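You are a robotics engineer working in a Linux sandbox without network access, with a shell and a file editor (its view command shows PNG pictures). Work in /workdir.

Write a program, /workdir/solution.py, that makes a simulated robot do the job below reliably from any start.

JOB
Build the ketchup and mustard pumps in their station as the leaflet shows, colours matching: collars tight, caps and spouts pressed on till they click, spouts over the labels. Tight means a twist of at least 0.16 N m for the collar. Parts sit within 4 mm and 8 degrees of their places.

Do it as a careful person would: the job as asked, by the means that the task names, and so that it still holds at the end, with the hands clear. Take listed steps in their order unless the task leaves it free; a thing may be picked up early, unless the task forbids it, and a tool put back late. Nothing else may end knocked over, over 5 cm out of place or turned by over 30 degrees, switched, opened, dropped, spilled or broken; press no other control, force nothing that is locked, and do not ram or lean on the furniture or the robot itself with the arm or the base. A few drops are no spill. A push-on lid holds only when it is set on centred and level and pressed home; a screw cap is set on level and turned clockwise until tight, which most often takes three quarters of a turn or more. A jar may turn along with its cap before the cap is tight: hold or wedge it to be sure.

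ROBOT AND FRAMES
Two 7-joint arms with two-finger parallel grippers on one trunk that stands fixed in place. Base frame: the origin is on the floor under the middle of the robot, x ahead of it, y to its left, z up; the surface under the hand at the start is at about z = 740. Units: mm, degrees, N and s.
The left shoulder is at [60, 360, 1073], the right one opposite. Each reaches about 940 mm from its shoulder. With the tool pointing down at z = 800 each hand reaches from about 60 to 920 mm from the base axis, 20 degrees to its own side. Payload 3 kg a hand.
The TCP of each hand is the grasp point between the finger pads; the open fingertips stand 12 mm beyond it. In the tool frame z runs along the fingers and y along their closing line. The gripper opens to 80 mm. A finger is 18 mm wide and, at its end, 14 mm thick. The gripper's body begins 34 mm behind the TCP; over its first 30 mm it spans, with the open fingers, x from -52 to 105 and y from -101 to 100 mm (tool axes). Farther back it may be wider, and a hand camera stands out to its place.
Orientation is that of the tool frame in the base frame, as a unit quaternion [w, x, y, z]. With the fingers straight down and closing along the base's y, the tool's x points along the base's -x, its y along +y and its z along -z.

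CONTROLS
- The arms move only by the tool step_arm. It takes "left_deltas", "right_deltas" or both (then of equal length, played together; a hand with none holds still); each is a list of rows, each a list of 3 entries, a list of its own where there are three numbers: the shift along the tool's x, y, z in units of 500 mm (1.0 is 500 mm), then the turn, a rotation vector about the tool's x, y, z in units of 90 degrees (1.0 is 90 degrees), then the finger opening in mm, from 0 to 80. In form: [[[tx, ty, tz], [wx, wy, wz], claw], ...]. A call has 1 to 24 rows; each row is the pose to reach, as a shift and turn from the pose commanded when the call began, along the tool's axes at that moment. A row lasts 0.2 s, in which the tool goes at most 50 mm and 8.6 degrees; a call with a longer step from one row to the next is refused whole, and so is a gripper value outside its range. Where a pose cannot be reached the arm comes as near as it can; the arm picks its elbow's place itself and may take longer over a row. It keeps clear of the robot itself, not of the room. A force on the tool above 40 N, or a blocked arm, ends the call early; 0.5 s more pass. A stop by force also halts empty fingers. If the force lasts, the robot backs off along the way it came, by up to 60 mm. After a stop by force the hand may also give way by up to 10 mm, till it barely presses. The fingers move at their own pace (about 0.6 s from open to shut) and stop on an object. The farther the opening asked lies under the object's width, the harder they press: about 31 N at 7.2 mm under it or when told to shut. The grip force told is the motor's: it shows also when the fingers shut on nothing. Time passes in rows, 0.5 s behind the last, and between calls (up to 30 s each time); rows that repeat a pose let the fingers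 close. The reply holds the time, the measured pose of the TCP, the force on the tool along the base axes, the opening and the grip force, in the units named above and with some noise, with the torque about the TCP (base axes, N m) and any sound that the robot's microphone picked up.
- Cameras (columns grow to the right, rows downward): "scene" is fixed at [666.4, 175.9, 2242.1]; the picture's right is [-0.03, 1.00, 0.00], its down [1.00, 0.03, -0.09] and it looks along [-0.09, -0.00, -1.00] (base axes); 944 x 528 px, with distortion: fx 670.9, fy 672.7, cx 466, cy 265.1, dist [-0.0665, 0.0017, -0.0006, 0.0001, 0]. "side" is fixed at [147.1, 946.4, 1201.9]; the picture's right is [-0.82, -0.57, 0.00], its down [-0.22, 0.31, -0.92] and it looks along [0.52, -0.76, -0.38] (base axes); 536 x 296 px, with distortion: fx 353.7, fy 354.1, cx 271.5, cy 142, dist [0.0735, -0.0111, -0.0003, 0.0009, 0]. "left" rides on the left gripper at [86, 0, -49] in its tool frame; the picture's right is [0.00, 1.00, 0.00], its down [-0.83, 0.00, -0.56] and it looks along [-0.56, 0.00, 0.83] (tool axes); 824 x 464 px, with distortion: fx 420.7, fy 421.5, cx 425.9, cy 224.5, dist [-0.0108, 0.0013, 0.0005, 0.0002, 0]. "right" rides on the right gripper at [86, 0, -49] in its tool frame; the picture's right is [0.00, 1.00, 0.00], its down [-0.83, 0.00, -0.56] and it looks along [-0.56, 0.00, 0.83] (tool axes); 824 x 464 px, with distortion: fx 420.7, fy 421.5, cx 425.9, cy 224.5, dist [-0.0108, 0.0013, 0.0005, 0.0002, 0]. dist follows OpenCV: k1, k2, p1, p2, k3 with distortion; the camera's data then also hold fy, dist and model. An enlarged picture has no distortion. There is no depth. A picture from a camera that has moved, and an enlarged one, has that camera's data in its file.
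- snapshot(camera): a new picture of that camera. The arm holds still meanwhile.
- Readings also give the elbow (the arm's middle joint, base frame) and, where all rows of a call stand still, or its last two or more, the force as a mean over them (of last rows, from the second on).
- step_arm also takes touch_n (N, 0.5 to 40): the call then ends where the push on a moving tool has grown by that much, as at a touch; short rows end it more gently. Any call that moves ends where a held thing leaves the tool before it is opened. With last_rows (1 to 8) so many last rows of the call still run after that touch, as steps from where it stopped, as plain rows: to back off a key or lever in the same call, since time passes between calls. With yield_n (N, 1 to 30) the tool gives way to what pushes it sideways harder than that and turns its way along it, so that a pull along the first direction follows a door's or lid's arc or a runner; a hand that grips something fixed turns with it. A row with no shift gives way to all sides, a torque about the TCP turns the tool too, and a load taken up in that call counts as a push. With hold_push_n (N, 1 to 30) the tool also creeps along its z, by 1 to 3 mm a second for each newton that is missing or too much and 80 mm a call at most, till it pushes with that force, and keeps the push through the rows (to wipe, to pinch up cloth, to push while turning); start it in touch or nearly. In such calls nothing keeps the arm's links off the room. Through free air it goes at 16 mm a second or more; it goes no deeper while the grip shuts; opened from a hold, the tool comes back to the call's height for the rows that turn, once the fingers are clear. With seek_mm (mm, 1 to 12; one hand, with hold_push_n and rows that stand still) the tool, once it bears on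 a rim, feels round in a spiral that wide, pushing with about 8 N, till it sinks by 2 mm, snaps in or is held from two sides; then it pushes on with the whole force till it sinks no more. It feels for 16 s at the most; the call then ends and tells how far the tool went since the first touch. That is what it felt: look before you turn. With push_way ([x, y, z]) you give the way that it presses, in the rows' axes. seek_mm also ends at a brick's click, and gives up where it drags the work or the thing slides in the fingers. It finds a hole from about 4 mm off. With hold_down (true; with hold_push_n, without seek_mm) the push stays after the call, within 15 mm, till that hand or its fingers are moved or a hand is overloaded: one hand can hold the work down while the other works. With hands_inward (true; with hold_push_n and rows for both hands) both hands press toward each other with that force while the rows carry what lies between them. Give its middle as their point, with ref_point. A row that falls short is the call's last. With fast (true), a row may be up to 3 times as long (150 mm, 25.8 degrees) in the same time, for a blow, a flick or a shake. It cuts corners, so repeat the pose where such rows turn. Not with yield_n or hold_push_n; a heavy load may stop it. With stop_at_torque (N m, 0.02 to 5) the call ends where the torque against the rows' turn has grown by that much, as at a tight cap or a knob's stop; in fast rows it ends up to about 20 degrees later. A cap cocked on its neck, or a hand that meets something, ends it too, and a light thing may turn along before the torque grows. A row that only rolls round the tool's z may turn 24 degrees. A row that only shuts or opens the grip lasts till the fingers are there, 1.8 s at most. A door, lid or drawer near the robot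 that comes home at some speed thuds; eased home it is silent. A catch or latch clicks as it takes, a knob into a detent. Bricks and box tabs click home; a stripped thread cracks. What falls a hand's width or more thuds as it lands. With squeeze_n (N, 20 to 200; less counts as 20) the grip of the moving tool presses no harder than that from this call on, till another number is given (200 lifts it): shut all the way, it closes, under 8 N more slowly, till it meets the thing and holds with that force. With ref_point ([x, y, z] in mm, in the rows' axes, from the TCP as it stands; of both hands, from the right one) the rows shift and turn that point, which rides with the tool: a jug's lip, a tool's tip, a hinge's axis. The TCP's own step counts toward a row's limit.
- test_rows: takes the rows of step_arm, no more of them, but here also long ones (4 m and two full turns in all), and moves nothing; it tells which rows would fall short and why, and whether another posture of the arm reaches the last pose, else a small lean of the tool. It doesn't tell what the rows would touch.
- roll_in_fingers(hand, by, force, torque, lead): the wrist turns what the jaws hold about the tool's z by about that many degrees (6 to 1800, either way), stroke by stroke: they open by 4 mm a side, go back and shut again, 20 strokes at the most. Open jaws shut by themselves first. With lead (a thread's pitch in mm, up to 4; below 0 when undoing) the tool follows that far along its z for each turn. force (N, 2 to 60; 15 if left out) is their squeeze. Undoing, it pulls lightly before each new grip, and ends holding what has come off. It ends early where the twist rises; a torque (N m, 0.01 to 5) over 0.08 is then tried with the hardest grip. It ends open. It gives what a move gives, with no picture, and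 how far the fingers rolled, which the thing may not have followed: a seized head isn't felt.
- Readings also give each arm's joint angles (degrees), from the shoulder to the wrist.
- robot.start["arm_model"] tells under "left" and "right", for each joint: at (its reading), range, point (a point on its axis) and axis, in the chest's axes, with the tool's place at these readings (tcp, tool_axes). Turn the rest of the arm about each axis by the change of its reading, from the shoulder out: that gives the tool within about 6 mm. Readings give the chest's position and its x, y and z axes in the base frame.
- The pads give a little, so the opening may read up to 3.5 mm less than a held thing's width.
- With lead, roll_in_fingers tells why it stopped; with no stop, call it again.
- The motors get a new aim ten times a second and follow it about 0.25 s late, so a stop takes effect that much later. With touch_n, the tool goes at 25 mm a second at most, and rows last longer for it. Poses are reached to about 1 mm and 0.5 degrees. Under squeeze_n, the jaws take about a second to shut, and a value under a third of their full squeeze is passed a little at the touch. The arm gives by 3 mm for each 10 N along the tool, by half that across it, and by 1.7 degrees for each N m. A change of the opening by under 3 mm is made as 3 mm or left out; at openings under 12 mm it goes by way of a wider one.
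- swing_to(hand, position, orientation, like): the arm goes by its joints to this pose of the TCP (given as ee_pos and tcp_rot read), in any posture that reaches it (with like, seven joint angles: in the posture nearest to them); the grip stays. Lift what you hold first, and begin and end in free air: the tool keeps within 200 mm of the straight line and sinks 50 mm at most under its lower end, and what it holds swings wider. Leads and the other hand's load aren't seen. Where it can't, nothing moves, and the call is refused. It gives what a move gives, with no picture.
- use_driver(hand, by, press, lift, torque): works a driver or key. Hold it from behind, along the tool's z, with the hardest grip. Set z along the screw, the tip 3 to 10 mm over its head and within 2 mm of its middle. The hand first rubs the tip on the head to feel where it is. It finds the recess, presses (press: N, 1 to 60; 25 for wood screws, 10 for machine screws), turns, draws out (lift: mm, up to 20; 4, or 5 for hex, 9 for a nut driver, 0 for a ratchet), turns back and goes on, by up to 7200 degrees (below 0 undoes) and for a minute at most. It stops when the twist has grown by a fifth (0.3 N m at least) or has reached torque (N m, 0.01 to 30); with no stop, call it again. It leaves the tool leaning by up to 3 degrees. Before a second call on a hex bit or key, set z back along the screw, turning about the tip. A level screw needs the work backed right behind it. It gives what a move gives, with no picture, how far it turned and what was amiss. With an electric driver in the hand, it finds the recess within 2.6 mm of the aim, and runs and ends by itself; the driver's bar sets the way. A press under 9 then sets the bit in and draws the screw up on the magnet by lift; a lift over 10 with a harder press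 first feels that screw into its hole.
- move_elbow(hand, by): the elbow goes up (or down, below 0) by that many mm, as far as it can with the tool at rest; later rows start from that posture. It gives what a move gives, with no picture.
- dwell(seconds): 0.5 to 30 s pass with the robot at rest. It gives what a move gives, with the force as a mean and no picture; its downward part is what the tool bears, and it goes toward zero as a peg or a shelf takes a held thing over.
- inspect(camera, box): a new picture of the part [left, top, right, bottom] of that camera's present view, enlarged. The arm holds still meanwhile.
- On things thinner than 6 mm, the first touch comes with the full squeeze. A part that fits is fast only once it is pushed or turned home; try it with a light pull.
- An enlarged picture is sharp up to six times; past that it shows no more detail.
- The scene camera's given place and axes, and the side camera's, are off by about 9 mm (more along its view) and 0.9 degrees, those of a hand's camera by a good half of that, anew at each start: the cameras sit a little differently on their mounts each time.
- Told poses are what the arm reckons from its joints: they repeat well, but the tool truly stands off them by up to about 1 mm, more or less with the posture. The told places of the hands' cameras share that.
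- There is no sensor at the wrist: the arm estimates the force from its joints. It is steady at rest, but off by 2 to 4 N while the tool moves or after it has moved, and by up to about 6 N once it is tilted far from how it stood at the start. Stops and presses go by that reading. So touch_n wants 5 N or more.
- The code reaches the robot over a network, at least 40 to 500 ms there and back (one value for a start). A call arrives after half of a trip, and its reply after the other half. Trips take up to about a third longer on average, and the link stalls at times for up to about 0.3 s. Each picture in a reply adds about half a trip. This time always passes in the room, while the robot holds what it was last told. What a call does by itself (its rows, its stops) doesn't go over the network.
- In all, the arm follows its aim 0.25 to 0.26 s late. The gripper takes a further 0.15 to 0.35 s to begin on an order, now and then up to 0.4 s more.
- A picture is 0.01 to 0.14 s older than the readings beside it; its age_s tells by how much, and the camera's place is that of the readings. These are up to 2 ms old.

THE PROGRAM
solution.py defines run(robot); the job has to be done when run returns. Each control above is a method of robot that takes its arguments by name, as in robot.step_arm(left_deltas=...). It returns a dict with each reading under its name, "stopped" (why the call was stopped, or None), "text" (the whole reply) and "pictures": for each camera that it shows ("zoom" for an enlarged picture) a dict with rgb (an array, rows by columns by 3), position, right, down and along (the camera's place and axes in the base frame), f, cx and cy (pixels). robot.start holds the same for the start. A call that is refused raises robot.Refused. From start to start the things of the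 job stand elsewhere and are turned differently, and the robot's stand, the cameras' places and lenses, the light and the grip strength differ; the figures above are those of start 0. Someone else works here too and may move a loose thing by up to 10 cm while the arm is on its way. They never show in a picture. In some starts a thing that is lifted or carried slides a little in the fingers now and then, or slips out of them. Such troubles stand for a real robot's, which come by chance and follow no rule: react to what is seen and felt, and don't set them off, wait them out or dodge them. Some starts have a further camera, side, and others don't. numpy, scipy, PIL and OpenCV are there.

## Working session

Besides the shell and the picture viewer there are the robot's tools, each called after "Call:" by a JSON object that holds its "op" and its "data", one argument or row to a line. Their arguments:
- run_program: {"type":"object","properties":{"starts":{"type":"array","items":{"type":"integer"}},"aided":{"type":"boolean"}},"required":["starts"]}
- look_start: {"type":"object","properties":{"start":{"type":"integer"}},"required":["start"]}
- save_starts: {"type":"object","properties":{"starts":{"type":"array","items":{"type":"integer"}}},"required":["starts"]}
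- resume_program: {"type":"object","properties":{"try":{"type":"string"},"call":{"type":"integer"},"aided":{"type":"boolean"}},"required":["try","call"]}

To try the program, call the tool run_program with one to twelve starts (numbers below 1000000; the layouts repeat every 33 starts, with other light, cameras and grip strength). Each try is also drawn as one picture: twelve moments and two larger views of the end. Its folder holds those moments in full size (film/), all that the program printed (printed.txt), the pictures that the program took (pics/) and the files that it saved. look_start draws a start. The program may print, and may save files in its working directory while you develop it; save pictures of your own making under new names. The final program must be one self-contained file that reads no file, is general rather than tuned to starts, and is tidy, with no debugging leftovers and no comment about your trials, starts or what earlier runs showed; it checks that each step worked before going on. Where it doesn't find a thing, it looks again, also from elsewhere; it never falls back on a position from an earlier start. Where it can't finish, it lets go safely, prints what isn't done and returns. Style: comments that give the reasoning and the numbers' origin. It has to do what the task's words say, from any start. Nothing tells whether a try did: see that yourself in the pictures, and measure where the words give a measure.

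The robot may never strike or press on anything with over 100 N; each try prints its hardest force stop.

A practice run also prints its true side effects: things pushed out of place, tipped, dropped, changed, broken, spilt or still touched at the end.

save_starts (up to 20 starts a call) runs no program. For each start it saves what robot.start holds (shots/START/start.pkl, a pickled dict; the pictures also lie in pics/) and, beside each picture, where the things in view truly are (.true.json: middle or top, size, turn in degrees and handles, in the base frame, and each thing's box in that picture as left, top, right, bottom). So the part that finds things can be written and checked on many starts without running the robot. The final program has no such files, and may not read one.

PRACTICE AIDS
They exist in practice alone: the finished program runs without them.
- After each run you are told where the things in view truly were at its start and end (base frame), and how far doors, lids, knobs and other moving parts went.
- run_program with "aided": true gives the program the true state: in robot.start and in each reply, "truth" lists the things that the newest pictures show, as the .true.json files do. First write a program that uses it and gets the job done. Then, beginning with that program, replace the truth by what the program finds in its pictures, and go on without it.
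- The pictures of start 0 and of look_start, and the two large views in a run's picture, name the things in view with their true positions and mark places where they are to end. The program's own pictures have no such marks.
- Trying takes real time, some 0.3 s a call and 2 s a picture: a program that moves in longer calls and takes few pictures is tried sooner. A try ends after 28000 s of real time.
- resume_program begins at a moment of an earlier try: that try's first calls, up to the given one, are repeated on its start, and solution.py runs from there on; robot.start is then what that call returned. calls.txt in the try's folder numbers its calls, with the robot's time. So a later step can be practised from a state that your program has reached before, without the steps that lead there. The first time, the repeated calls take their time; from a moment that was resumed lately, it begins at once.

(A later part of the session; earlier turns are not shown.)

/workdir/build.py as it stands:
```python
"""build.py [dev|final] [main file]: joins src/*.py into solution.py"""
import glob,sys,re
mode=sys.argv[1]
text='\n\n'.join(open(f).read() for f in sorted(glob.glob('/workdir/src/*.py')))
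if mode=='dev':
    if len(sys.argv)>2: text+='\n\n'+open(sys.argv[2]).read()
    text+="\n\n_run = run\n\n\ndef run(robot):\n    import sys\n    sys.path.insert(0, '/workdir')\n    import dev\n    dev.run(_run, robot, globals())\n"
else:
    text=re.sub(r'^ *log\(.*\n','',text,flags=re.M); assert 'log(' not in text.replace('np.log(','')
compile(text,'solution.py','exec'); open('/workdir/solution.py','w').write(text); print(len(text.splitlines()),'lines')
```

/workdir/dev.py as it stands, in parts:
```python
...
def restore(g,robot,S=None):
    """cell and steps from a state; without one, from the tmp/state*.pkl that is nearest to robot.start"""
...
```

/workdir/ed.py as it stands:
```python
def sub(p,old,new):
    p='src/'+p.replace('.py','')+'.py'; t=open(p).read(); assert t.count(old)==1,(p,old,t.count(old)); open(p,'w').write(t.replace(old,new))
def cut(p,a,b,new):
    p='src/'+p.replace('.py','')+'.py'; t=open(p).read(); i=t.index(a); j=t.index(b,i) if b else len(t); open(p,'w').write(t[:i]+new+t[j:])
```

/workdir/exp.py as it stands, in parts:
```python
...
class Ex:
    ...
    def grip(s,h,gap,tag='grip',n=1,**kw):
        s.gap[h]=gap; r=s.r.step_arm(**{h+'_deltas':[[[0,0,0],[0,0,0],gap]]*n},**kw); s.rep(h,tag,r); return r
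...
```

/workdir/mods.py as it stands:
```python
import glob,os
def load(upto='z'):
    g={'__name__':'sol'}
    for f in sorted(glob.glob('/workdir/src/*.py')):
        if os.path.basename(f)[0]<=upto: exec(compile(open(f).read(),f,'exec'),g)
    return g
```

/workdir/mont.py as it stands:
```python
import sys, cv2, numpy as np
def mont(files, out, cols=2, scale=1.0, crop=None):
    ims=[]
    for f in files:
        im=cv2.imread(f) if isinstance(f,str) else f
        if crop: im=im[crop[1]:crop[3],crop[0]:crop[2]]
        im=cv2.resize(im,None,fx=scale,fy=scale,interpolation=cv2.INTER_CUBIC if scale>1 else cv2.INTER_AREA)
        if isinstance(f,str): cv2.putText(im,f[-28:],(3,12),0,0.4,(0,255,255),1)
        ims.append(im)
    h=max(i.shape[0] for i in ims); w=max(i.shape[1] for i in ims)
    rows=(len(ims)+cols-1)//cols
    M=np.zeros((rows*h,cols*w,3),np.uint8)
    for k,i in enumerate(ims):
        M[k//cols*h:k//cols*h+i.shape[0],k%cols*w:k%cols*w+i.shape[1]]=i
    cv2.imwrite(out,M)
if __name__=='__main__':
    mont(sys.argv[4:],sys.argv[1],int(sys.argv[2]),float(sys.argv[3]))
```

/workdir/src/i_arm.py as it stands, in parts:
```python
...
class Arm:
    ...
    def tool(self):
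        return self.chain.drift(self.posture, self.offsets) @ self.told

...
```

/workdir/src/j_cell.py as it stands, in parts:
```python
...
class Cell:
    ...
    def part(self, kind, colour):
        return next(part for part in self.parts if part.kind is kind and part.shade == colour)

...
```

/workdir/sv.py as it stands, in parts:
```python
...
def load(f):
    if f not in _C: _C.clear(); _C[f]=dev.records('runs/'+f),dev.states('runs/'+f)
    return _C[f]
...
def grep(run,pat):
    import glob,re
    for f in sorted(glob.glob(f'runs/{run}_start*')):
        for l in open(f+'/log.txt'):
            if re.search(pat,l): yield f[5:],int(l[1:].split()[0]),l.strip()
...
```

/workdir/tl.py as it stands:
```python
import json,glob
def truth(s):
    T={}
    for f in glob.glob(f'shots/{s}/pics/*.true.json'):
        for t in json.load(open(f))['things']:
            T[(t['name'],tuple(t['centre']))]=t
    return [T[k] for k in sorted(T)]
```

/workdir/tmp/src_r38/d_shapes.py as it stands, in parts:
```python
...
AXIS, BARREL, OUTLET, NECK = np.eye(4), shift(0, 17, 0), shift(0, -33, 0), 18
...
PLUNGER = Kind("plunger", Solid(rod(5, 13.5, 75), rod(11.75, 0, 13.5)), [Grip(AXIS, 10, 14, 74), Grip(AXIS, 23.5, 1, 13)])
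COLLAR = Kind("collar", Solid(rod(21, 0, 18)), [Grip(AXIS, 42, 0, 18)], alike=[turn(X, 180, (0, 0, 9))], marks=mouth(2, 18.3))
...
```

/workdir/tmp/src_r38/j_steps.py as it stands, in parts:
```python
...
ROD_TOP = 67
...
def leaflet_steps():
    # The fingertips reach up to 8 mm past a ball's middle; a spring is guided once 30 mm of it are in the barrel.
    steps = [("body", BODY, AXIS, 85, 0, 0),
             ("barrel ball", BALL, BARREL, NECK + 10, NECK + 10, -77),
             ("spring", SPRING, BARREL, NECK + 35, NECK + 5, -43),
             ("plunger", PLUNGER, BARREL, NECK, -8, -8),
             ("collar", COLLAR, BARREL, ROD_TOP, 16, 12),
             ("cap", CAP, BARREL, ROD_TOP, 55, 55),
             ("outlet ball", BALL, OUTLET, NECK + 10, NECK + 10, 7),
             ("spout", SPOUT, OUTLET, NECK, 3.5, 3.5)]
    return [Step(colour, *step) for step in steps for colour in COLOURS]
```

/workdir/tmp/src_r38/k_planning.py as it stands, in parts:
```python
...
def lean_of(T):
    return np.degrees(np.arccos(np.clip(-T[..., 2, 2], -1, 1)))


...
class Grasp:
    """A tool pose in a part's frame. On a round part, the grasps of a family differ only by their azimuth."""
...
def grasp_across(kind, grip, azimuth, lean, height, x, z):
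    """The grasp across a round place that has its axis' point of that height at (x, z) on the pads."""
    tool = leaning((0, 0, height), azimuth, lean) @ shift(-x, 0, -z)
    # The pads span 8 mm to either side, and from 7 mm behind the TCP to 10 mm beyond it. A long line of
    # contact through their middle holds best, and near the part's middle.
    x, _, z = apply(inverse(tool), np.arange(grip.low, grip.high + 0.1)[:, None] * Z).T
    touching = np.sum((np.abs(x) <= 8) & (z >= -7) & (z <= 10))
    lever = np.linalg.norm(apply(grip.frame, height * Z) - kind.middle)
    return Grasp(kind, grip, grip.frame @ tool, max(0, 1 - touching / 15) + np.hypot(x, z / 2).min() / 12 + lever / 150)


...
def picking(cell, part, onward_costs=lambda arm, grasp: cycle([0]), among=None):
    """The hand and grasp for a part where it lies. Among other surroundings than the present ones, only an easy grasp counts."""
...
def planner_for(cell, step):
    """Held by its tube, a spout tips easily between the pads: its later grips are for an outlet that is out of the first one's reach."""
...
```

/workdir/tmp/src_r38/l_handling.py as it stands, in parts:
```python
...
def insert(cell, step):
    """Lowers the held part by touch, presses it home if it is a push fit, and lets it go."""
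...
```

```bash
cd /workdir; python - <<'E'
from ed import *
sub('k_planning','''    return Grasp(kind, grip, grip.frame @ tool, max(0, 1 - touching / 15) + np.hypot(x, z / 2).min() / 12 + lever / 150)
''','''    cost = max(0, 1 - touching / 15) + np.hypot(x, z / 2).min() / 12 + lever / 150
    # A part may slide by some mm, and a collar that slides out rolls off like a wheel.
    return Grasp(kind, grip, grip.frame @ tool, cost + 1.5 * (kind is COLLAR and touching < 8))
''')
sub('j_steps','("collar", COLLAR, BARREL, ROD_TOP, 16, 12)','("collar", COLLAR, BARREL, ROD_TOP, NECK, 12)')
E
N=$(grep -n "no hold of the steel ball" runs/038_start123/log.txt | head -1 | cut -d: -f1); sed -n "$((N-9)),$((N+75))p" runs/038_start123/log.txt | grep -vE "dwell|swing_to|refused" | cut -c1-170 | head -50; ls runs/037_start103/pics | grep png | tr '\n' ' ' | cut -c400-1200
```

```text
[136 248s] PICK steel ball right cost 10.6 lean 22 rel 22 [ 0.1 -1.3  9.1] 14 -3.5
[137 268s] left step_arm [ 717.2  229.2 1039.8] F [-2.1 -0.8 -0.3] M [-2. -6. -8.] gap 40.0 
[140 277s] right step_arm [ 857.2 -113.2  807.6] F [-0.6 -0.9 -0.5] M [ 20. -48.  11.] gap 23.4 
[142 278s] confirm steel ball [ 875.6 -111.7  747. ] 0.58 moved [ 0.7 -0.  -0.3] ERR [ 1.3  0.5 -0.5] tilt 0/0
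[143 281s] right step_arm [ 869.7 -112.9  773.1] F [-0.2  0.4 -0.2] M [ -1. -26.  -4.] gap 23.4 stopped in row 2 (right hand): the force on the tool changed by as much as
[144 283s] right step_arm [ 872.7 -112.8  771. ] F [ 1.  -1.6  2.1] M [ 9.  7. 14.] gap 23.4 stopped in row 1 (right hand): the force on the tool changed by as much as wa
[144 283s] PRINT yellow pump's body: the right hand got no hold of the steel ball
[145 284s] right step_arm [ 841.1 -115.7  843.1] F [-0.6  0.6 -0.5] M [  3. -33. -17.] gap 23.4 
[146 286s] right step_arm [ 804.4 -128.5 1040.2] F [-0.3 -0.7  0.1] M [ 17. -23. -20.] gap 23.4 
[159 304s] found steel ball [ 876.4 -111.5  747. ] [  0.   0. 100.] 0.68 ERR [-0.6  0.5  0. ] tilt 0/0
[159 304s] PICK steel ball right cost 12.9 lean 22 rel 22 [ 0.2 -2.1  9. ] 14 -3.5
[161 334s] right step_arm [ 858.5 -113.3  808.5] F [ 0.  -0.2  1.6] M [-5. -2. -8.] gap 23.4 
[163 335s] confirm steel ball [ 876.  -111.3  747. ] 0.61 moved [ 0.4  0.2 -0.2] ERR [ 0.9  0.8 -0.4] tilt 0/0
[164 338s] right step_arm [ 872.7 -112.1  770.3] F [ 1.  -0.3  1.4] M [ 29.  -8. -19.] gap 23.4 stopped in row 2 (right hand): the force on the tool changed by as much as
[165 339s] right step_arm [ 873.5 -111.6  770.5] F [ 1.9 -0.5  1.7] M [-4. 12. -6.] gap 23.4 stopped in row 1 (right hand): the force on the tool changed by as much as wa
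[165 339s] PRINT yellow pump's body: the right hand got no hold of the steel ball
[166 341s] right step_arm [ 842.2 -115.5  842.7] F [ 1.7  0.2 -0.4] M [-1. -4. -2.] gap 23.4 
[167 343s] right step_arm [ 804.4 -128.  1040.8] F [-0.1  0.8 -0.4] M [ 4. -9. -6.] gap 23.4 
[180 362s] found steel ball [ 877.4 -111.9  747. ] [  0.   0. 100.] 0.66 ERR [0.4 0.1 0. ] tilt 0/0
[180 362s] PICK steel ball right cost 12.3 lean 22 rel 22 [ 0.1 -0.9  8.7] 14 -3.5
[182 386s] right step_arm [ 858.3 -113.4  806.4] F [ 0.9  0.4 -0.4] M [  1. -10. -28.] gap 23.4 
[184 387s] confirm steel ball [ 877.1 -111.6  747. ] 0.58 moved [-0.3 -0.4 -0.1] ERR [ 0.1 -0.4  0. ] tilt 0/0
[185 391s] right step_arm [ 875.9 -112.2  761.1] F [ 1.2  0.3 -1. ] M [  1. -24.  -8.] gap 23.4 stopped in row 2 (right hand): the force on the tool changed by as much as
[186 392s] right step_arm [ 877.7 -111.6  757.8] F [1.4 0.9 1.6] M [ 7.  1. -3.] gap 23.4 
[187 393s] right step_arm [ 877.4 -111.6  757.6] F [-0.6 -0.5  0.3] M [ 33. -31.   1.] gap 11.5 
[187 393s] SETDOWN steel ball [ 572.  -238.   764.6] 1.8
[188 396s] right step_arm [ 802.1 -136.6 1038.2] F [0. 0. 0.] M [ -9. -26. -23.] gap 11.5 
[190 405s] right step_arm [ 572.9 -237.4  814.4] F [ 0.4  0.8 -0.8] M [-13.  -9.   0.] gap 11.5 
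[191 408s] right step_arm [ 572.2 -237.7  764.5] F [ 0.3 -0.9 -0.6] M [-6.  0.  2.] gap 11.5 stopped in row 2 (right hand): the force on the tool changed by as much as wa
[192 410s] right step_arm [ 572.1 -237.9  764.4] F [-1.3 -1.7  0.1] M [ -3. -24.   9.] gap 11.5 stopped in row 1 (right hand): the force on the tool changed by as much as
[193 411s] right step_arm [ 572.1 -237.8  764.4] F [-0.8 -1.1 -1.4] M [ -2. -27.   8.] gap 19.5 
[194 412s] right step_arm [ 571.8 -238.3  818.2] F [ 2.  -1.3 -1.5] M [ -8.  15. -12.] gap 19.5 
[195 414s] right step_arm [ 571.3 -239.5 1040.8] F [ 0.7  0.7 -0.1] M [  1. -12.   4.] gap 19.5 
[213 440s] found steel ball [ 572.9 -242.5  755. ] [  0.   0. 100.] 0.62 ERR [0.9 0.5 0. ] tilt 0/22
[213 440s] PICK red cap left cost 4.2 lean 34 rel 34 [ 4.4  4.3 20.9] 36 -3.5
[215 464s] left step_arm [898.  479.3 807. ] F [-1.6 -0.6  1.4] M [31.  7. 17.] gap 44.8 
[217 465s] confirm red cap [933.6 474.5 739.9] 0.86 moved [-0.4 -0.3 -0.1] ERR [-1.3 -0.3 -0.7] tilt 0/0
[218 468s] left step_arm [927.4 476.2 760.8] F [-0.8 -0.4  1.6] M [15. 25.  4.] gap 44.8 
[219 470s] left step_arm [927.4 476.2 760.6] F [-0.7 -0.1  1.5] M [ 9. 28.  6.] gap 34.6 
[219 470s] SETDOWN red cap [602.  452.  778.6] 5.5
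[220 478s] left step_arm [ 865.1  466.  1040.2] F [-0.4 -1.4  1.1] M [21. 22.  6.] gap 34.6 
[222 484s] left step_arm [603.  451.1 828.3] F [-0.6 -0.1  1.6] M [ -4.   1. -16.] gap 34.6 
[223 487s] left step_arm [601.3 451.5 778.4] F [-0.3  0.   1.9] M [-11.  14.  -9.] gap 34.2 stopped in row 2 (left hand): the force on the tool changed by as much as was 
[224 489s] left step_arm [601.9 452.  778.5] F [-1.   0.3  2.2] M [ 0. 35. 10.] gap 34.2 stopped in row 1 (left hand): the force on the tool changed by as much as was ask
t.png 102_right.png 117_right.png 125_right.png 131_right.png 139_right.png 147_right.png 152_left.png 162_left.png 173_right.png 181_right.png 190_left.png 200_left.png 211_right.png 221_right.png 224_right.png 227_right.png 230_right.png 233_right.png 237_right.png 241_right.png 249_right.png 259_right.png 266_right.png 277_right.png 295_left.png 298_left.png 301_left.png 304_left.png 307_left.png 310_left.png 315_left.png 322_left.png 334_right.png 341_right.png 353_left.png 360_left.png 370_left.png 463_right.png 470_right.png 480_right.png 555_left.png 563_left.png 577_right.png 585_right.png 598_left.png 605_left.png 613_left.png 619_right.png 626_right.png 634_right.png 638_left.png 648_right.png 650_left.png 659_right.png 667_right.png 674_left.png 683_left.png 687_right.png 697_lef
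```

```bash
cd /workdir; python - <<'E'
import cv2,numpy as np,glob
f='runs/037_start103/pics/'
ims=[cv2.resize(cv2.imread(glob.glob(f+n+'_*.png')[0]),None,fx=.62,fy=.62,interpolation=cv2.INTER_AREA) for n in ('249','259','266','277','322','334')]
cv2.imwrite('tmp/m.png',np.vstack([np.hstack(ims[:3]),np.hstack(ims[3:])]))
E
```

```text
(no output)
```

View /workdir/tmp/m.png

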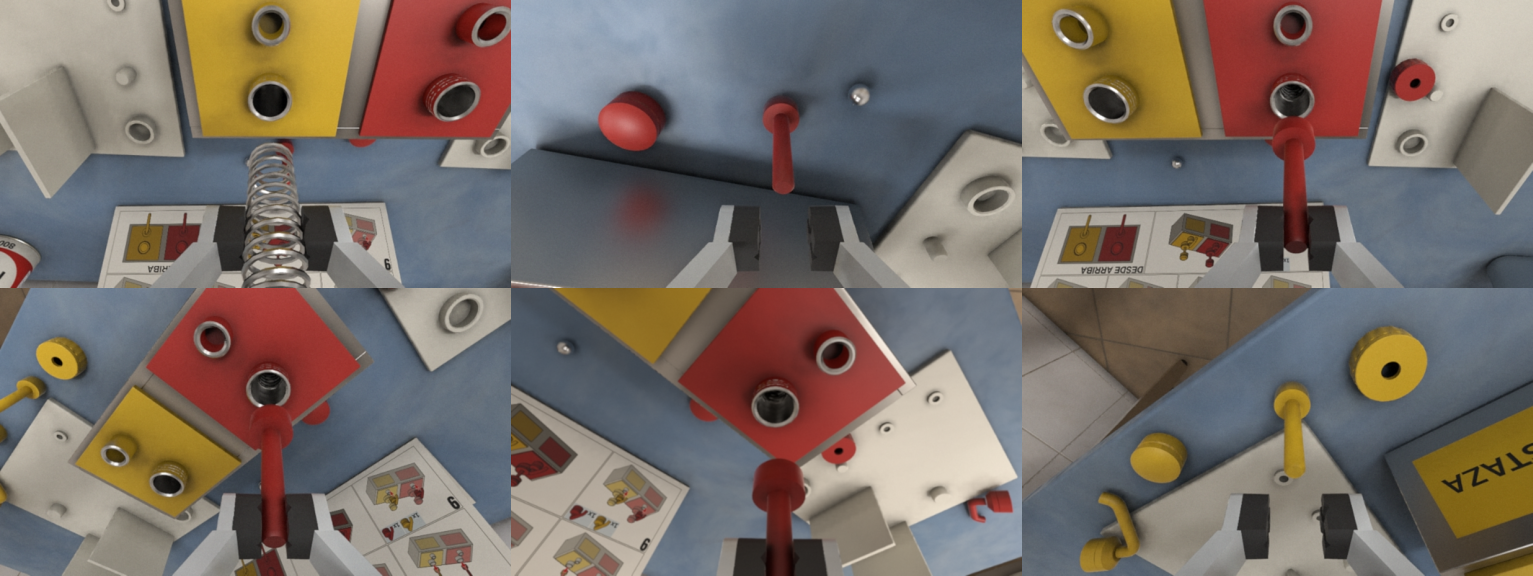

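```bash
cd /workdir; cat > tmp/s54.py <<'E'
import sys; sys.path.insert(0,'.')
from sv import *
for f,k,l in list(grep('038','PICK \w+ collar'))[:20:2]:
    rec,S=load(f)
    cell,steps=dev.restore(G,None,dict(S[k],start=rec[0][2]))
    col=l.split()[3]; st=next(s for s in steps if s.kind is COLLAR and s.colour==col); st.part=cell.part(COLLAR,col)
    if st.part.pose is None or not cell.part(PLUNGER,col).built: continue
    p=picking(cell,st.part,planner_for(cell,st).onward_costs); print(f,l[12:75],'->',p.arm.side,round(p.cost,1),round(lean_of(p.grasp.tool)),p.grasp.tool[:3,3])
E
python tmp/s54.py 2>&1 | grep -v Warn; python build.py dev; cp -r src tmp/src_r39
```

```text
  for f,k,l in list(grep('038','PICK \w+ collar'))[:20:2]:
038_start100 ICK red collar left cost 1.1 lean 0 rel 0 [ 0.  0. 23.] 42 0.8 -> left 1.2 0 [ 0.   0.  19.5]
038_start112 ICK yellow collar right cost 1.5 lean 15 rel 15 [ 2.9  1.7 24.2 -> right 3.0 15 [ 2.9  1.7 24.2]
038_start118 ICK yellow collar right cost 1.3 lean 15 rel 15 [-0.9  3.3 24.2 -> right 1.7 15 [ 0.3 -1.  19.4]
038_start119 ICK red collar left cost 1.1 lean 0 rel 0 [ 0.  0. 23.] 42 0.8 -> left 1.1 15 [-0.  -1.  19.4]
038_start120 ICK red collar left cost 2.6 lean 17 rel 30 [ 0.5  0.9 24.7] 42 -> left 3.3 60 [ 4.6 -4.6 19.2]
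038_start121 ICK red collar left cost 1.0 lean 0 rel 0 [ 0.  0. 23.] 42 0.8 -> left 1.1 0 [ 0.   0.  19.5]
038_start123 ICK red collar left cost 1.0 lean 8 rel 0 [ 0.  0. 23.] 42 0.8 -> left 1.0 0 [ 0.   0.  19.5]
038_start123 ICK red collar left cost 1.1 lean 15 rel 15 [ 1.4  1.4 22.7] 42 -> left 1.1 15 [ 0.7  0.7 19.4]
038_start124 ICK red collar left cost 1.2 lean 26 rel 45 [-0.  -1.4 18.2] 42 -> left 1.2 45 [-0.  -1.4 18.2]
038_start127 ICK red collar left cost 1.1 lean 15 rel 15 [ 1.7 -1.  22.7] 42 -> left 1.1 15 [ 0.9 -0.5 19.4]
2414 lines
```

Call:
{"op": "run_program", "data": {
  "starts": [122,125,126,129,131,132,133,134,156,163],
  "aided": true
}}

```text
start 122: the program ran to its end; ended at 1413 s after 793 calls; force stops 0; side effects: none; picture: runs/039_start122/film.png
truly, at the start (base frame, mm): sauce station middle [742.0, -63.0, 787.0], turned 169.0 degrees; pump body middle [810.0, 327.0, 807.0], turned -95.0 degrees; valve ball middle [601.0, 60.0, 747.0], turned 142.0 degrees; valve ball middle [503.0, -77.0, 747.0], turned 167.0 degrees; spring middle [770.0, 88.0, 775.0], turned 110.0 degrees; plunger middle [843.0, 59.0, 777.0], turned -136.0 degrees; pump body middle [728.0, -524.0, 777.0], turned 122.0 degrees; valve ball middle [818.0, -336.0, 755.0], turned -73.0 degrees; valve ball middle [761.0, -290.0, 755.0], turned 177.0 degrees; spring middle [526.0, -454.0, 751.0], turned -82.0 degrees; plunger middle [665.0, -327.0, 785.0], turned -23.0 degrees; collar middle [567.0, 111.0, 749.0], turned 82.0 degrees; plunger cap middle [612.0, 489.0, 751.0], turned -146.0 degrees; spout middle [613.0, 332.0, 760.0], turned 143.0 degrees; collar middle [544.0, -376.0, 756.0], turned 85.0 degrees; plunger cap middle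 [544.0, -155.0, 751.0], turned -134.0 degrees
truly, at the end (base frame, mm): sauce station middle [742.0, -64.0, 787.0], turned 168.0 degrees; pump body middle [807.0, -76.0, 806.0], turned 168.0 degrees; valve ball middle [804.0, -92.0, 763.0], turned 103.0 degrees; spring middle [805.0, -93.0, 796.0], turned 169.0 degrees; plunger middle [804.0, -92.0, 869.0], turned -71.0 degrees; pump body middle [678.0, -51.0, 806.0], turned 168.0 degrees; spring middle [675.0, -68.0, 796.0], turned -105.0 degrees; plunger middle [675.0, -67.0, 869.0], turned -60.0 degrees; collar middle [804.0, -92.0, 853.0], turned 78.0 degrees; plunger cap middle [804.0, -92.0, 906.0], turned -117.0 degrees; spout middle [820.0, -18.0, 870.0], turned 168.0 degrees; collar middle [675.0, -66.0, 853.0], turned 121.0 degrees; plunger cap middle [675.0, -67.0, 906.0], turned -127.0 degrees; spout middle [690.0, 8.0, 870.0], turned 169.0 degrees
red pump's collar: the right hand got no hold of the red collar
red pump's spout: the red spout lies otherwise than it seemed from afar
red pump's spout: the red spout has to be taken anew
Both pumps are built.

start 125: the program ran to its end; ended at 1147 s after 619 calls; force stops 0; side effects: none; picture: runs/039_start125/film.png
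truly, at the start (base frame, mm): sauce station middle [679.0, -61.0, 787.0], turned -89.0 degrees; pump body middle [720.0, 295.0, 807.0], turned -90.0 degrees; valve ball middle [550.0, 187.0, 755.0], turned -96.0 degrees; valve ball middle [827.0, 206.0, 747.0], turned -37.0 degrees; spring middle [529.0, -3.0, 775.0], turned 54.0 degrees; plunger middle [531.0, 245.0, 785.0], turned 170.0 degrees; pump body middle [708.0, -387.0, 807.0], turned -91.0 degrees; valve ball middle [824.0, -450.0, 747.0], turned -117.0 degrees; valve ball middle [525.0, -163.0, 747.0], turned -108.0 degrees; spring middle [815.0, -241.0, 775.0], turned 175.0 degrees; plunger middle [782.0, -160.0, 777.0], turned 120.0 degrees; collar middle [466.0, 232.0, 749.0], turned 82.0 degrees; plunger cap middle [512.0, 91.0, 751.0], turned -176.0 degrees; spout middle [604.0, 402.0, 752.0], turned 124.0 degrees; collar middle [864.0, -303.0, 749.0], turned -57.0 degrees; plunger cap middle [540.0, -514.0, 751.0], turned 88.0 degrees
truly, at the end (base frame, mm): sauce station middle [680.0, -61.0, 787.0], turned -89.0 degrees; pump body middle [681.0, 4.0, 806.0], turned -89.0 degrees; spring middle [698.0, 4.0, 796.0], turned 62.0 degrees; plunger middle [697.0, 4.0, 869.0], turned 173.0 degrees; pump body middle [682.0, -128.0, 806.0], turned -89.0 degrees; spring middle [699.0, -128.0, 796.0], turned -179.0 degrees; plunger middle [698.0, -128.0, 869.0], turned 109.0 degrees; collar middle [697.0, 4.0, 853.0], turned 90.0 degrees; plunger cap middle [697.0, 4.0, 906.0], turned 142.0 degrees; spout middle [621.0, 3.0, 870.0], turned -88.0 degrees; collar middle [698.0, -128.0, 853.0], turned 62.0 degrees; plunger cap middle [698.0, -128.0, 906.0], turned -59.0 degrees; spout middle [622.0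, -129.0, 870.0], turned -89.0 degrees
Both pumps are built.

start 126: the program ran to its end; ended at 2118 s after 984 calls; force stops 0; side effects: none; picture: runs/039_start126/film.png
truly, at the start (base frame, mm): sauce station middle [656.0, 161.0, 787.0], turned -89.0 degrees; pump body middle [748.0, 537.0, 807.0], turned -87.0 degrees; valve ball middle [515.0, 247.0, 747.0], turned -151.0 degrees; valve ball middle [569.0, 83.0, 747.0], turned -93.0 degrees; spring middle [838.0, 170.0, 775.0], turned -68.0 degrees; plunger middle [533.0, 195.0, 777.0], turned -31.0 degrees; pump body middle [623.0, -320.0, 783.0], turned 62.0 degrees; valve ball middle [558.0, 284.0, 747.0], turned -136.0 degrees; valve ball middle [553.0, -155.0, 755.0], turned -51.0 degrees; spring middle [763.0, -71.0, 783.0], turned -91.0 degrees; plunger middle [655.0, -106.0, 785.0], turned 29.0 degrees; collar middle [486.0, 415.0, 749.0], turned -60.0 degrees; plunger cap middle [645.0, 374.0, 759.0], turned -9.0 degrees; spout middle [799.0, 261.0, 752.0], turned 144.0 degrees; collar middle [781.0, 118.0, 749.0], turned 75.0 degrees; plunger cap middle [828.0, -148.0, 751.0], turned 165.0 degrees
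truly, at the end (base frame, mm): sauce station middle [656.0, 161.0, 787.0], turned -89.0 degrees; pump body middle [655.0, 227.0, 806.0], turned -88.0 degrees; valve ball middle [621.0, 225.0, 847.0], turned 50.0 degrees; spring middle [673.0, 227.0, 796.0], turned -65.0 degrees; plunger middle [672.0, 227.0, 869.0], turned 79.0 degrees; pump body middle [658.0, 94.0, 806.0], turned -89.0 degrees; valve ball middle [671.0, 227.0, 763.0], turned -123.0 degrees; spring middle [675.0, 93.0, 796.0], turned -137.0 degrees; plunger middle [674.0, 94.0, 869.0], turned -58.0 degrees; collar middle [671.0, 227.0, 853.0], turned -47.0 degrees; plunger cap middle [672.0, 227.0, 906.0], turned 57.0 degrees; spout middle [596.0, 225.0, 870.0], turned -87.0 degrees; collar middle [674.0, 94.0, 853.0], turned -138.0 degrees; plunger cap middle [674.0, 94.0, 906.0], turned -131.0 degrees; spout middle [598.0, 93.0, 870.0], turned -90.0 degrees
red pump's spring: the steel spring didn't go in
red pump's spring: the steel spring didn't go in
red pump's spring: the steel spring has to be taken anew
red pump's spring: the steel spring isn't where it was
red pump's plunger: the red plunger didn't go in
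red pump's plunger: the red plunger didn't go in
red pump's plunger: the red plunger has to be taken anew
red pump's plunger: the red plunger didn't go in
red pump's plunger: the red plunger didn't go in
red pump's plunger: the red plunger has to be taken anew
yellow pump's cap: the yellow cap slipped out of the right hand
red pump's spout: the red spout lies otherwise than it seemed from afar
Both pumps are built.

start 129: the program ran to its end; ended at 1137 s after 620 calls; force stops 0; side effects: none; picture: runs/039_start129/film.png
truly, at the start (base frame, mm): sauce station middle [667.0, 175.0, 787.0], turned -90.0 degrees; pump body middle [742.0, 549.0, 807.0], turned -86.0 degrees; valve ball middle [470.0, 477.0, 747.0], turned -107.0 degrees; valve ball middle [452.0, 31.0, 747.0], turned -2.0 degrees; spring middle [587.0, 331.0, 751.0], turned -12.0 degrees; plunger middle [555.0, 568.0, 785.0], turned -159.0 degrees; pump body middle [667.0, -227.0, 806.0], turned 98.0 degrees; valve ball middle [852.0, -94.0, 747.0], turned 147.0 degrees; valve ball middle [789.0, -13.0, 747.0], turned 0.0 degrees; spring middle [545.0, 188.0, 775.0], turned 177.0 degrees; plunger middle [535.0, -6.0, 777.0], turned 132.0 degrees; collar middle [791.0, 65.0, 749.0], turned 87.0 degrees; plunger cap middle [807.0, 412.0, 759.0], turned -115.0 degrees; spout middle [618.0, 652.0, 752.0], turned 40.0 degrees; collar middle [660.0, -48.0, 756.0], turned -2.0 degrees; plunger cap middle [544.0, -260.0, 759.0], turned 89.0 degrees
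truly, at the end (base frame, mm): sauce station middle [668.0, 175.0, 787.0], turned -90.0 degrees; pump body middle [668.0, 240.0, 806.0], turned -89.0 degrees; valve ball middle [684.0, 240.0, 763.0], turned -127.0 degrees; spring middle [685.0, 240.0, 796.0], turned 160.0 degrees; plunger middle [684.0, 240.0, 869.0], turned -148.0 degrees; pump body middle [669.0, 110.0, 806.0], turned -90.0 degrees; spring middle [686.0, 110.0, 796.0], turned -180.0 degrees; plunger middle [685.0, 110.0, 869.0], turned 137.0 degrees; collar middle [684.0, 240.0, 853.0], turned -44.0 degrees; plunger cap middle [684.0, 240.0, 906.0], turned -80.0 degrees; spout middle [608.0, 239.0, 870.0], turned -90.0 degrees; collar middle [685.0, 110.0, 853.0], turned -77.0 degrees; plunger cap middle [685.0, 110.0, 906.0], turned 92.0 degrees; spout middle [609.0, 111.0, 870.0], turned -93.0 degrees
Both pumps are built.

start 131: the program ran to its end; ended at 1157 s after 630 calls; force stops 0; side effects: none; picture: runs/039_start131/film.png
truly, at the start (base frame, mm): sauce station middle [698.0, 115.0, 787.0], turned 50.0 degrees; pump body middle [720.0, 445.0, 807.0], turned -90.0 degrees; valve ball middle [558.0, 312.0, 755.0], turned 32.0 degrees; valve ball middle [454.0, 233.0, 747.0], turned 26.0 degrees; spring middle [878.0, 399.0, 775.0], turned -175.0 degrees; plunger middle [836.0, 345.0, 777.0], turned -104.0 degrees; pump body middle [720.0, -245.0, 807.0], turned -90.0 degrees; valve ball middle [815.0, -70.0, 747.0], turned 82.0 degrees; valve ball middle [457.0, 192.0, 747.0], turned -118.0 degrees; spring middle [581.0, -370.0, 775.0], turned 43.0 degrees; plunger middle [509.0, -256.0, 785.0], turned 109.0 degrees; collar middle [506.0, 455.0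, 757.0], turned 133.0 degrees; plunger cap middle [709.0, 558.0, 751.0], turned 32.0 degrees; spout middle [550.0, 572.0, 752.0], turned -61.0 degrees; collar middle [506.0, 81.0, 749.0], turned -155.0 degrees; plunger cap middle [588.0, -156.0, 759.0], turned -43.0 degrees
truly, at the end (base frame, mm): sauce station middle [697.0, 115.0, 787.0], turned 51.0 degrees; pump body middle [657.0, 64.0, 806.0], turned 51.0 degrees; valve ball middle [644.0, 74.0, 763.0], turned -38.0 degrees; spring middle [643.0, 75.0, 796.0], turned -151.0 degrees; plunger middle [645.0, 74.0, 869.0], turned -91.0 degrees; pump body middle [739.0, 167.0, 806.0], turned 51.0 degrees; spring middle [725.0, 176.0, 796.0], turned -11.0 degrees; plunger middle [727.0, 177.0, 869.0], turned 121.0 degrees; collar middle [644.0, 74.0, 853.0], turned 141.0 degrees; plunger cap middle [645.0, 74.0, 906.0], turned 129.0 degrees; spout middle [703.0, 26.0, 870.0], turned 51.0 degrees; collar middle [727.0, 177.0, 853.0], turned -143.0 degrees; plunger cap middle [727.0, 177.0, 906.0], turned -55.0 degrees; spout middle [786.0, 129.0, 870.0], turned 51.0 degrees
Both pumps are built.

start 132: the program ran to its end; ended at 1486 s after 696 calls; force stops 0; side effects: none; picture: runs/039_start132/film.png
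truly, at the start (base frame, mm): sauce station middle [737.0, 134.0, 787.0], turned 97.0 degrees; pump body middle [720.0, 495.0, 807.0], turned -90.0 degrees; valve ball middle [622.0, 297.0, 747.0], turned 29.0 degrees; valve ball middle [593.0, 219.0, 747.0], turned -143.0 degrees; spring middle [820.0, 312.0, 775.0], turned 97.0 degrees; plunger middle [558.0, 292.0, 777.0], turned -62.0 degrees; pump body middle [720.0, -195.0, 807.0], turned -90.0 degrees; valve ball middle [491.0, -133.0, 747.0], turned -24.0 degrees; valve ball middle [684.0, -32.0, 755.0], turned 113.0 degrees; spring middle [705.0, -291.0, 775.0], turned -152.0 degrees; plunger middle [493.0, 214.0, 777.0], turned 24.0 degrees; collar middle [458.0, 468.0, 749.0], turned -54.0 degrees; plunger cap middle [489.0, 544.0, 755.0], turned -1.0 degrees; spout middle [558.0, 495.0, 760.0], turned -74.0 degrees; collar middle [463.0, -73.0, 749.0], turned 79.0 degrees; plunger cap middle [823.0, -101.0, 751.0], turned 60.0 degrees
truly, at the end (base frame, mm): sauce station middle [734.0, 135.0, 787.0], turned 97.0 degrees; pump body middle [743.0, 69.0, 806.0], turned 97.0 degrees; valve ball middle [727.0, 67.0, 763.0], turned 147.0 degrees; valve ball middle [777.0, 73.0, 847.0], turned -132.0 degrees; spring middle [726.0, 68.0, 796.0], turned 103.0 degrees; plunger middle [728.0, 67.0, 869.0], turned -62.0 degrees; pump body middle [728.0, 200.0, 806.0], turned 97.0 degrees; plunger middle [712.0, 197.0, 869.0], turned 27.0 degrees; collar middle [727.0, 67.0, 853.0], turned -52.0 degrees; plunger cap middle [728.0, 67.0, 906.0], turned 14.0 degrees; spout middle [802.0, 76.0, 870.0], turned 96.0 degrees; collar middle [712.0, 198.0, 853.0], turned 86.0 degrees; plunger cap middle [712.0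, 197.0, 906.0], turned 58.0 degrees; spout middle [787.0, 207.0, 870.0], turned 97.0 degrees
yellow pump's cap: the yellow cap has to be taken anew
red pump's spout: the red spout has to be taken anew
Both pumps are built.

start 133: the program ran to its end; ended at 1233 s after 656 calls; force stops 0; side effects: none; picture: runs/039_start133/film.png
truly, at the start (base frame, mm): sauce station middle [697.0, 56.0, 787.0], turned 96.0 degrees; pump body middle [862.0, 394.0, 783.0], turned 105.0 degrees; valve ball middle [543.0, 172.0, 747.0], turned -119.0 degrees; valve ball middle [479.0, 170.0, 747.0], turned -68.0 degrees; spring middle [671.0, 222.0, 759.0], turned 175.0 degrees; plunger middle [575.0, 353.0, 785.0], turned -101.0 degrees; pump body middle [738.0, -294.0, 807.0], turned -90.0 degrees; valve ball middle [497.0, -255.0, 747.0], turned -161.0 degrees; valve ball middle [701.0, -386.0, 747.0], turned 96.0 degrees; spring middle [482.0, -72.0, 775.0], turned 80.0 degrees; plunger middle [734.0, -206.0, 785.0], turned 95.0 degrees; collar middle [574.0, 44.0, 749.0], turned 106.0 degrees; plunger cap middle [527.0, 230.0, 756.0], turned 160.0 degrees; spout middle [513.0, 451.0, 760.0], turned -77.0 degrees; collar middle [678.0, -195.0, 757.0], turned -65.0 degrees; plunger cap middle [479.0, -119.0, 751.0], turned -2.0 degrees
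truly, at the end (base frame, mm): sauce station middle [698.0, 55.0, 787.0], turned 96.0 degrees; pump body middle [706.0, -10.0, 806.0], turned 96.0 degrees; valve ball middle [690.0, -12.0, 763.0], turned -88.0 degrees; valve ball middle [739.0, -7.0, 847.0], turned -49.0 degrees; spring middle [690.0, -13.0, 796.0], turned 162.0 degrees; plunger middle [690.0, -12.0, 869.0], turned -106.0 degrees; pump body middle [691.0, 120.0, 806.0], turned 96.0 degrees; spring middle [675.0, 118.0, 796.0], turned 77.0 degrees; plunger middle [675.0, 118.0, 869.0], turned 2.0 degrees; collar middle [690.0, -12.0, 853.0], turned 107.0 degrees; plunger cap middle [690.0, -12.0, 906.0], turned -124.0 degrees; spout middle [765.0, -4.0, 870.0], turned 96.0 degrees; collar middle [675.0, 119.0, 853.0], turned -155.0 degrees; plunger cap middle [675.0, 118.0, 906.0], turned 0.0 degrees; spout middle [751.0, 127.0, 870.0], turned 96.0 degrees
Both pumps are built.

start 134: the program ran to its end; ended at 1474 s after 731 calls; force stops 0; side effects: none; picture: runs/039_start134/film.png
truly, at the start (base frame, mm): sauce station middle [742.0, 133.0, 787.0], turned 151.0 degrees; pump body middle [630.0, 553.0, 780.0], turned 10.0 degrees; valve ball middle [860.0, 549.0, 747.0], turned 88.0 degrees; valve ball middle [537.0, 97.0, 747.0], turned -66.0 degrees; spring middle [589.0, 378.0, 783.0], turned -19.0 degrees; plunger middle [797.0, 281.0, 785.0], turned -16.0 degrees; pump body middle [856.0, -277.0, 797.0], turned -90.0 degrees; valve ball middle [674.0, -39.0, 747.0], turned -77.0 degrees; valve ball middle [813.0, -5.0, 747.0], turned -174.0 degrees; spring middle [514.0, -237.0, 751.0], turned -88.0 degrees; plunger middle [774.0, -57.0, 777.0],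 turned 30.0 degrees; collar middle [629.0, 441.0, 757.0], turned 70.0 degrees; plunger cap middle [559.0, 211.0, 751.0], turned 13.0 degrees; spout middle [529.0, 489.0, 751.0], turned 110.0 degrees; collar middle [627.0, -125.0, 757.0], turned 107.0 degrees; plunger cap middle [676.0, -358.0, 757.0], turned -171.0 degrees
truly, at the end (base frame, mm): sauce station middle [742.0, 132.0, 787.0], turned 151.0 degrees; pump body middle [801.0, 100.0, 806.0], turned 151.0 degrees; valve ball middle [793.0, 87.0, 763.0], turned 138.0 degrees; valve ball middle [818.0, 131.0, 847.0], turned -19.0 degrees; spring middle [794.0, 87.0, 796.0], turned -13.0 degrees; plunger middle [793.0, 86.0, 869.0], turned -42.0 degrees; pump body middle [686.0, 165.0, 806.0], turned 151.0 degrees; spring middle [678.0, 150.0, 796.0], turned 20.0 degrees; plunger middle [678.0, 152.0, 869.0], turned 14.0 degrees; collar middle [793.0, 87.0, 853.0], turned 55.0 degrees; plunger cap middle [793.0, 86.0, 906.0], turned 12.0 degrees; spout middle [831.0, 152.0, 870.0], turned 150.0 degrees; collar middle [678.0, 151.0, 853.0], turned 109.0 degrees; plunger cap middle [678.0, 152.0, 906.0], turned -81.0 degrees; spout middle [715.0, 217.0, 870.0], turned 151.0 degrees
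yellow pump's outlet ball: the steel ball has to be taken anew
red pump's spout: the red spout has to be taken anew
Both pumps are built.

start 156: the program ran to its end; ended at 2285 s after 984 calls; force stops 0; side effects: none; picture: runs/039_start156/film.png
truly, at the start (base frame, mm): sauce station middle [704.0, 162.0, 787.0], turned -88.0 degrees; pump body middle [770.0, 495.0, 807.0], turned -90.0 degrees; valve ball middle [560.0, 244.0, 747.0], turned 77.0 degrees; valve ball middle [686.0, 562.0, 755.0], turned -45.0 degrees; spring middle [808.0, 107.0, 775.0], turned 148.0 degrees; plunger middle [717.0, 329.0, 785.0], turned 40.0 degrees; pump body middle [770.0, -195.0, 807.0], turned -90.0 degrees; valve ball middle [600.0, 263.0, 747.0], turned 79.0 degrees; valve ball middle [877.0, -112.0, 747.0], turned -143.0 degrees; spring middle [593.0, 85.0, 775.0], turned -167.0 degrees; plunger middle [592.0, 180.0, 777.0], turned 0.0 degrees; collar middle [519.0, 402.0, 749.0], turned -113.0 degrees; plunger cap middle [935.0, 473.0, 751.0], turned 69.0 degrees; spout middle [837.0, 373.0, 757.0], turned 20.0 degrees; collar middle [608.0, -316.0, 749.0], turned 127.0 degrees; plunger cap middle [554.0, 24.0, 751.0], turned 179.0 degrees
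truly, at the end (base frame, mm): sauce station middle [705.0, 161.0, 787.0], turned -88.0 degrees; pump body middle [704.0, 226.0, 806.0], turned -88.0 degrees; valve ball middle [731.0, 307.0, 747.0], turned -53.0 degrees; valve ball middle [720.0, 227.0, 763.0], turned -73.0 degrees; plunger middle [720.0, 227.0, 869.0], turned 106.0 degrees; pump body middle [708.0, 95.0, 806.0], turned -88.0 degrees; valve ball middle [724.0, 96.0, 763.0], turned 134.0 degrees; valve ball middle [670.0, 225.0, 847.0], turned -73.0 degrees; spring middle [725.0, 96.0, 796.0], turned 166.0 degrees; plunger middle [725.0, 96.0, 869.0], turned 38.0 degrees; collar middle [720.0, 227.0, 853.0], turned -117.0 degrees; plunger cap middle [720.0, 227.0, 906.0], turned -158.0 degrees; spout middle [837.0, 373.0, 757.0], turned 20.0 degrees; collar middle [724.0, 96.0, 853.0], turned 52.0 degrees; plunger cap middle [725.0, 96.0, 906.0], turned -171.0 degrees; spout middle [583.0, -175.0, 760.0], turned -173.0 degrees
red pump's body: the right hand got no hold of the steel ball
yellow pump's body: the yellow body slipped out of the right hand
yellow pump's body: the right hand got no hold of the steel ball
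yellow pump's barrel ball: the steel ball isn't where it was
yellow pump's spring: the steel spring isn't where it was
yellow pump's plunger: the yellow plunger isn't where it was
red pump's cap: the red cap isn't where it was
red pump's outlet ball: no hand gets at the steel ball
red pump's outlet ball: no hand gets at the steel ball
yellow pump's outlet ball: no hand gets at the steel ball
yellow pump's outlet ball: no hand gets at the steel ball
yellow pump's outlet ball: the steel ball is nowhere to be seen
yellow pump's outlet ball: the steel ball is nowhere to be seen
cut short in dev

start 163: the program ran to its end; ended at 1640 s after 723 calls; force stops 0; side effects: none; picture: runs/039_start163/film.png
truly, at the start (base frame, mm): sauce station middle [650.0, 111.0, 787.0], turned -99.0 degrees; pump body middle [834.0, 503.0, 777.0], turned -143.0 degrees; valve ball middle [619.0, 462.0, 755.0], turned -73.0 degrees; valve ball middle [637.0, 267.0, 747.0], turned 151.0 degrees; spring middle [470.0, 345.0, 775.0], turned 174.0 degrees; plunger middle [834.0, 279.0, 777.0], turned -36.0 degrees; pump body middle [796.0, -274.0, 780.0], turned -60.0 degrees; valve ball middle [753.0, -137.0, 755.0], turned 82.0 degrees; valve ball middle [808.0, -107.0, 747.0], turned -99.0 degrees; spring middle [816.0, 87.0, 775.0], turned 175.0 degrees; plunger middle [766.0, 35.0, 777.0], turned -87.0 degrees; collar middle [777.0, 153.0, 749.0], turned -102.0 degrees; plunger cap middle [488.0, 218.0, 751.0], turned 167.0 degrees; spout middle [601.0, 572.0, 752.0], turned -145.0 degrees; collar middle [775.0, -56.0, 749.0], turned -25.0 degrees; plunger cap middle [523.0, -32.0, 751.0], turned 37.0 degrees
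truly, at the end (base frame, mm): sauce station middle [650.0, 111.0, 787.0], turned -99.0 degrees; pump body middle [661.0, 176.0, 806.0], turned -99.0 degrees; valve ball middle [677.0, 174.0, 763.0], turned 26.0 degrees; spring middle [678.0, 173.0, 796.0], turned 175.0 degrees; plunger middle [677.0, 173.0, 869.0], turned -33.0 degrees; pump body middle [641.0, 47.0, 806.0], turned -99.0 degrees; spring middle [657.0, 45.0, 796.0], turned 128.0 degrees; plunger middle [657.0, 44.0, 869.0], turned 121.0 degrees; collar middle [677.0, 174.0, 853.0], turned -96.0 degrees; plunger cap middle [677.0, 173.0, 906.0], turned 175.0 degrees; spout middle [602.0, 185.0, 870.0], turned -97.0 degrees; collar middle [657.0, 44.0, 853.0], turned -43.0 degrees; plunger cap middle [657.0, 44.0, 906.0], turned -32.0 degrees; spout middle [582.0, 55.0, 870.0], turned -97.0 degrees
yellow pump's body: the yellow body slipped out of the right hand
yellow pump's collar: the yellow collar isn't where it was
Both pumps are built.
```

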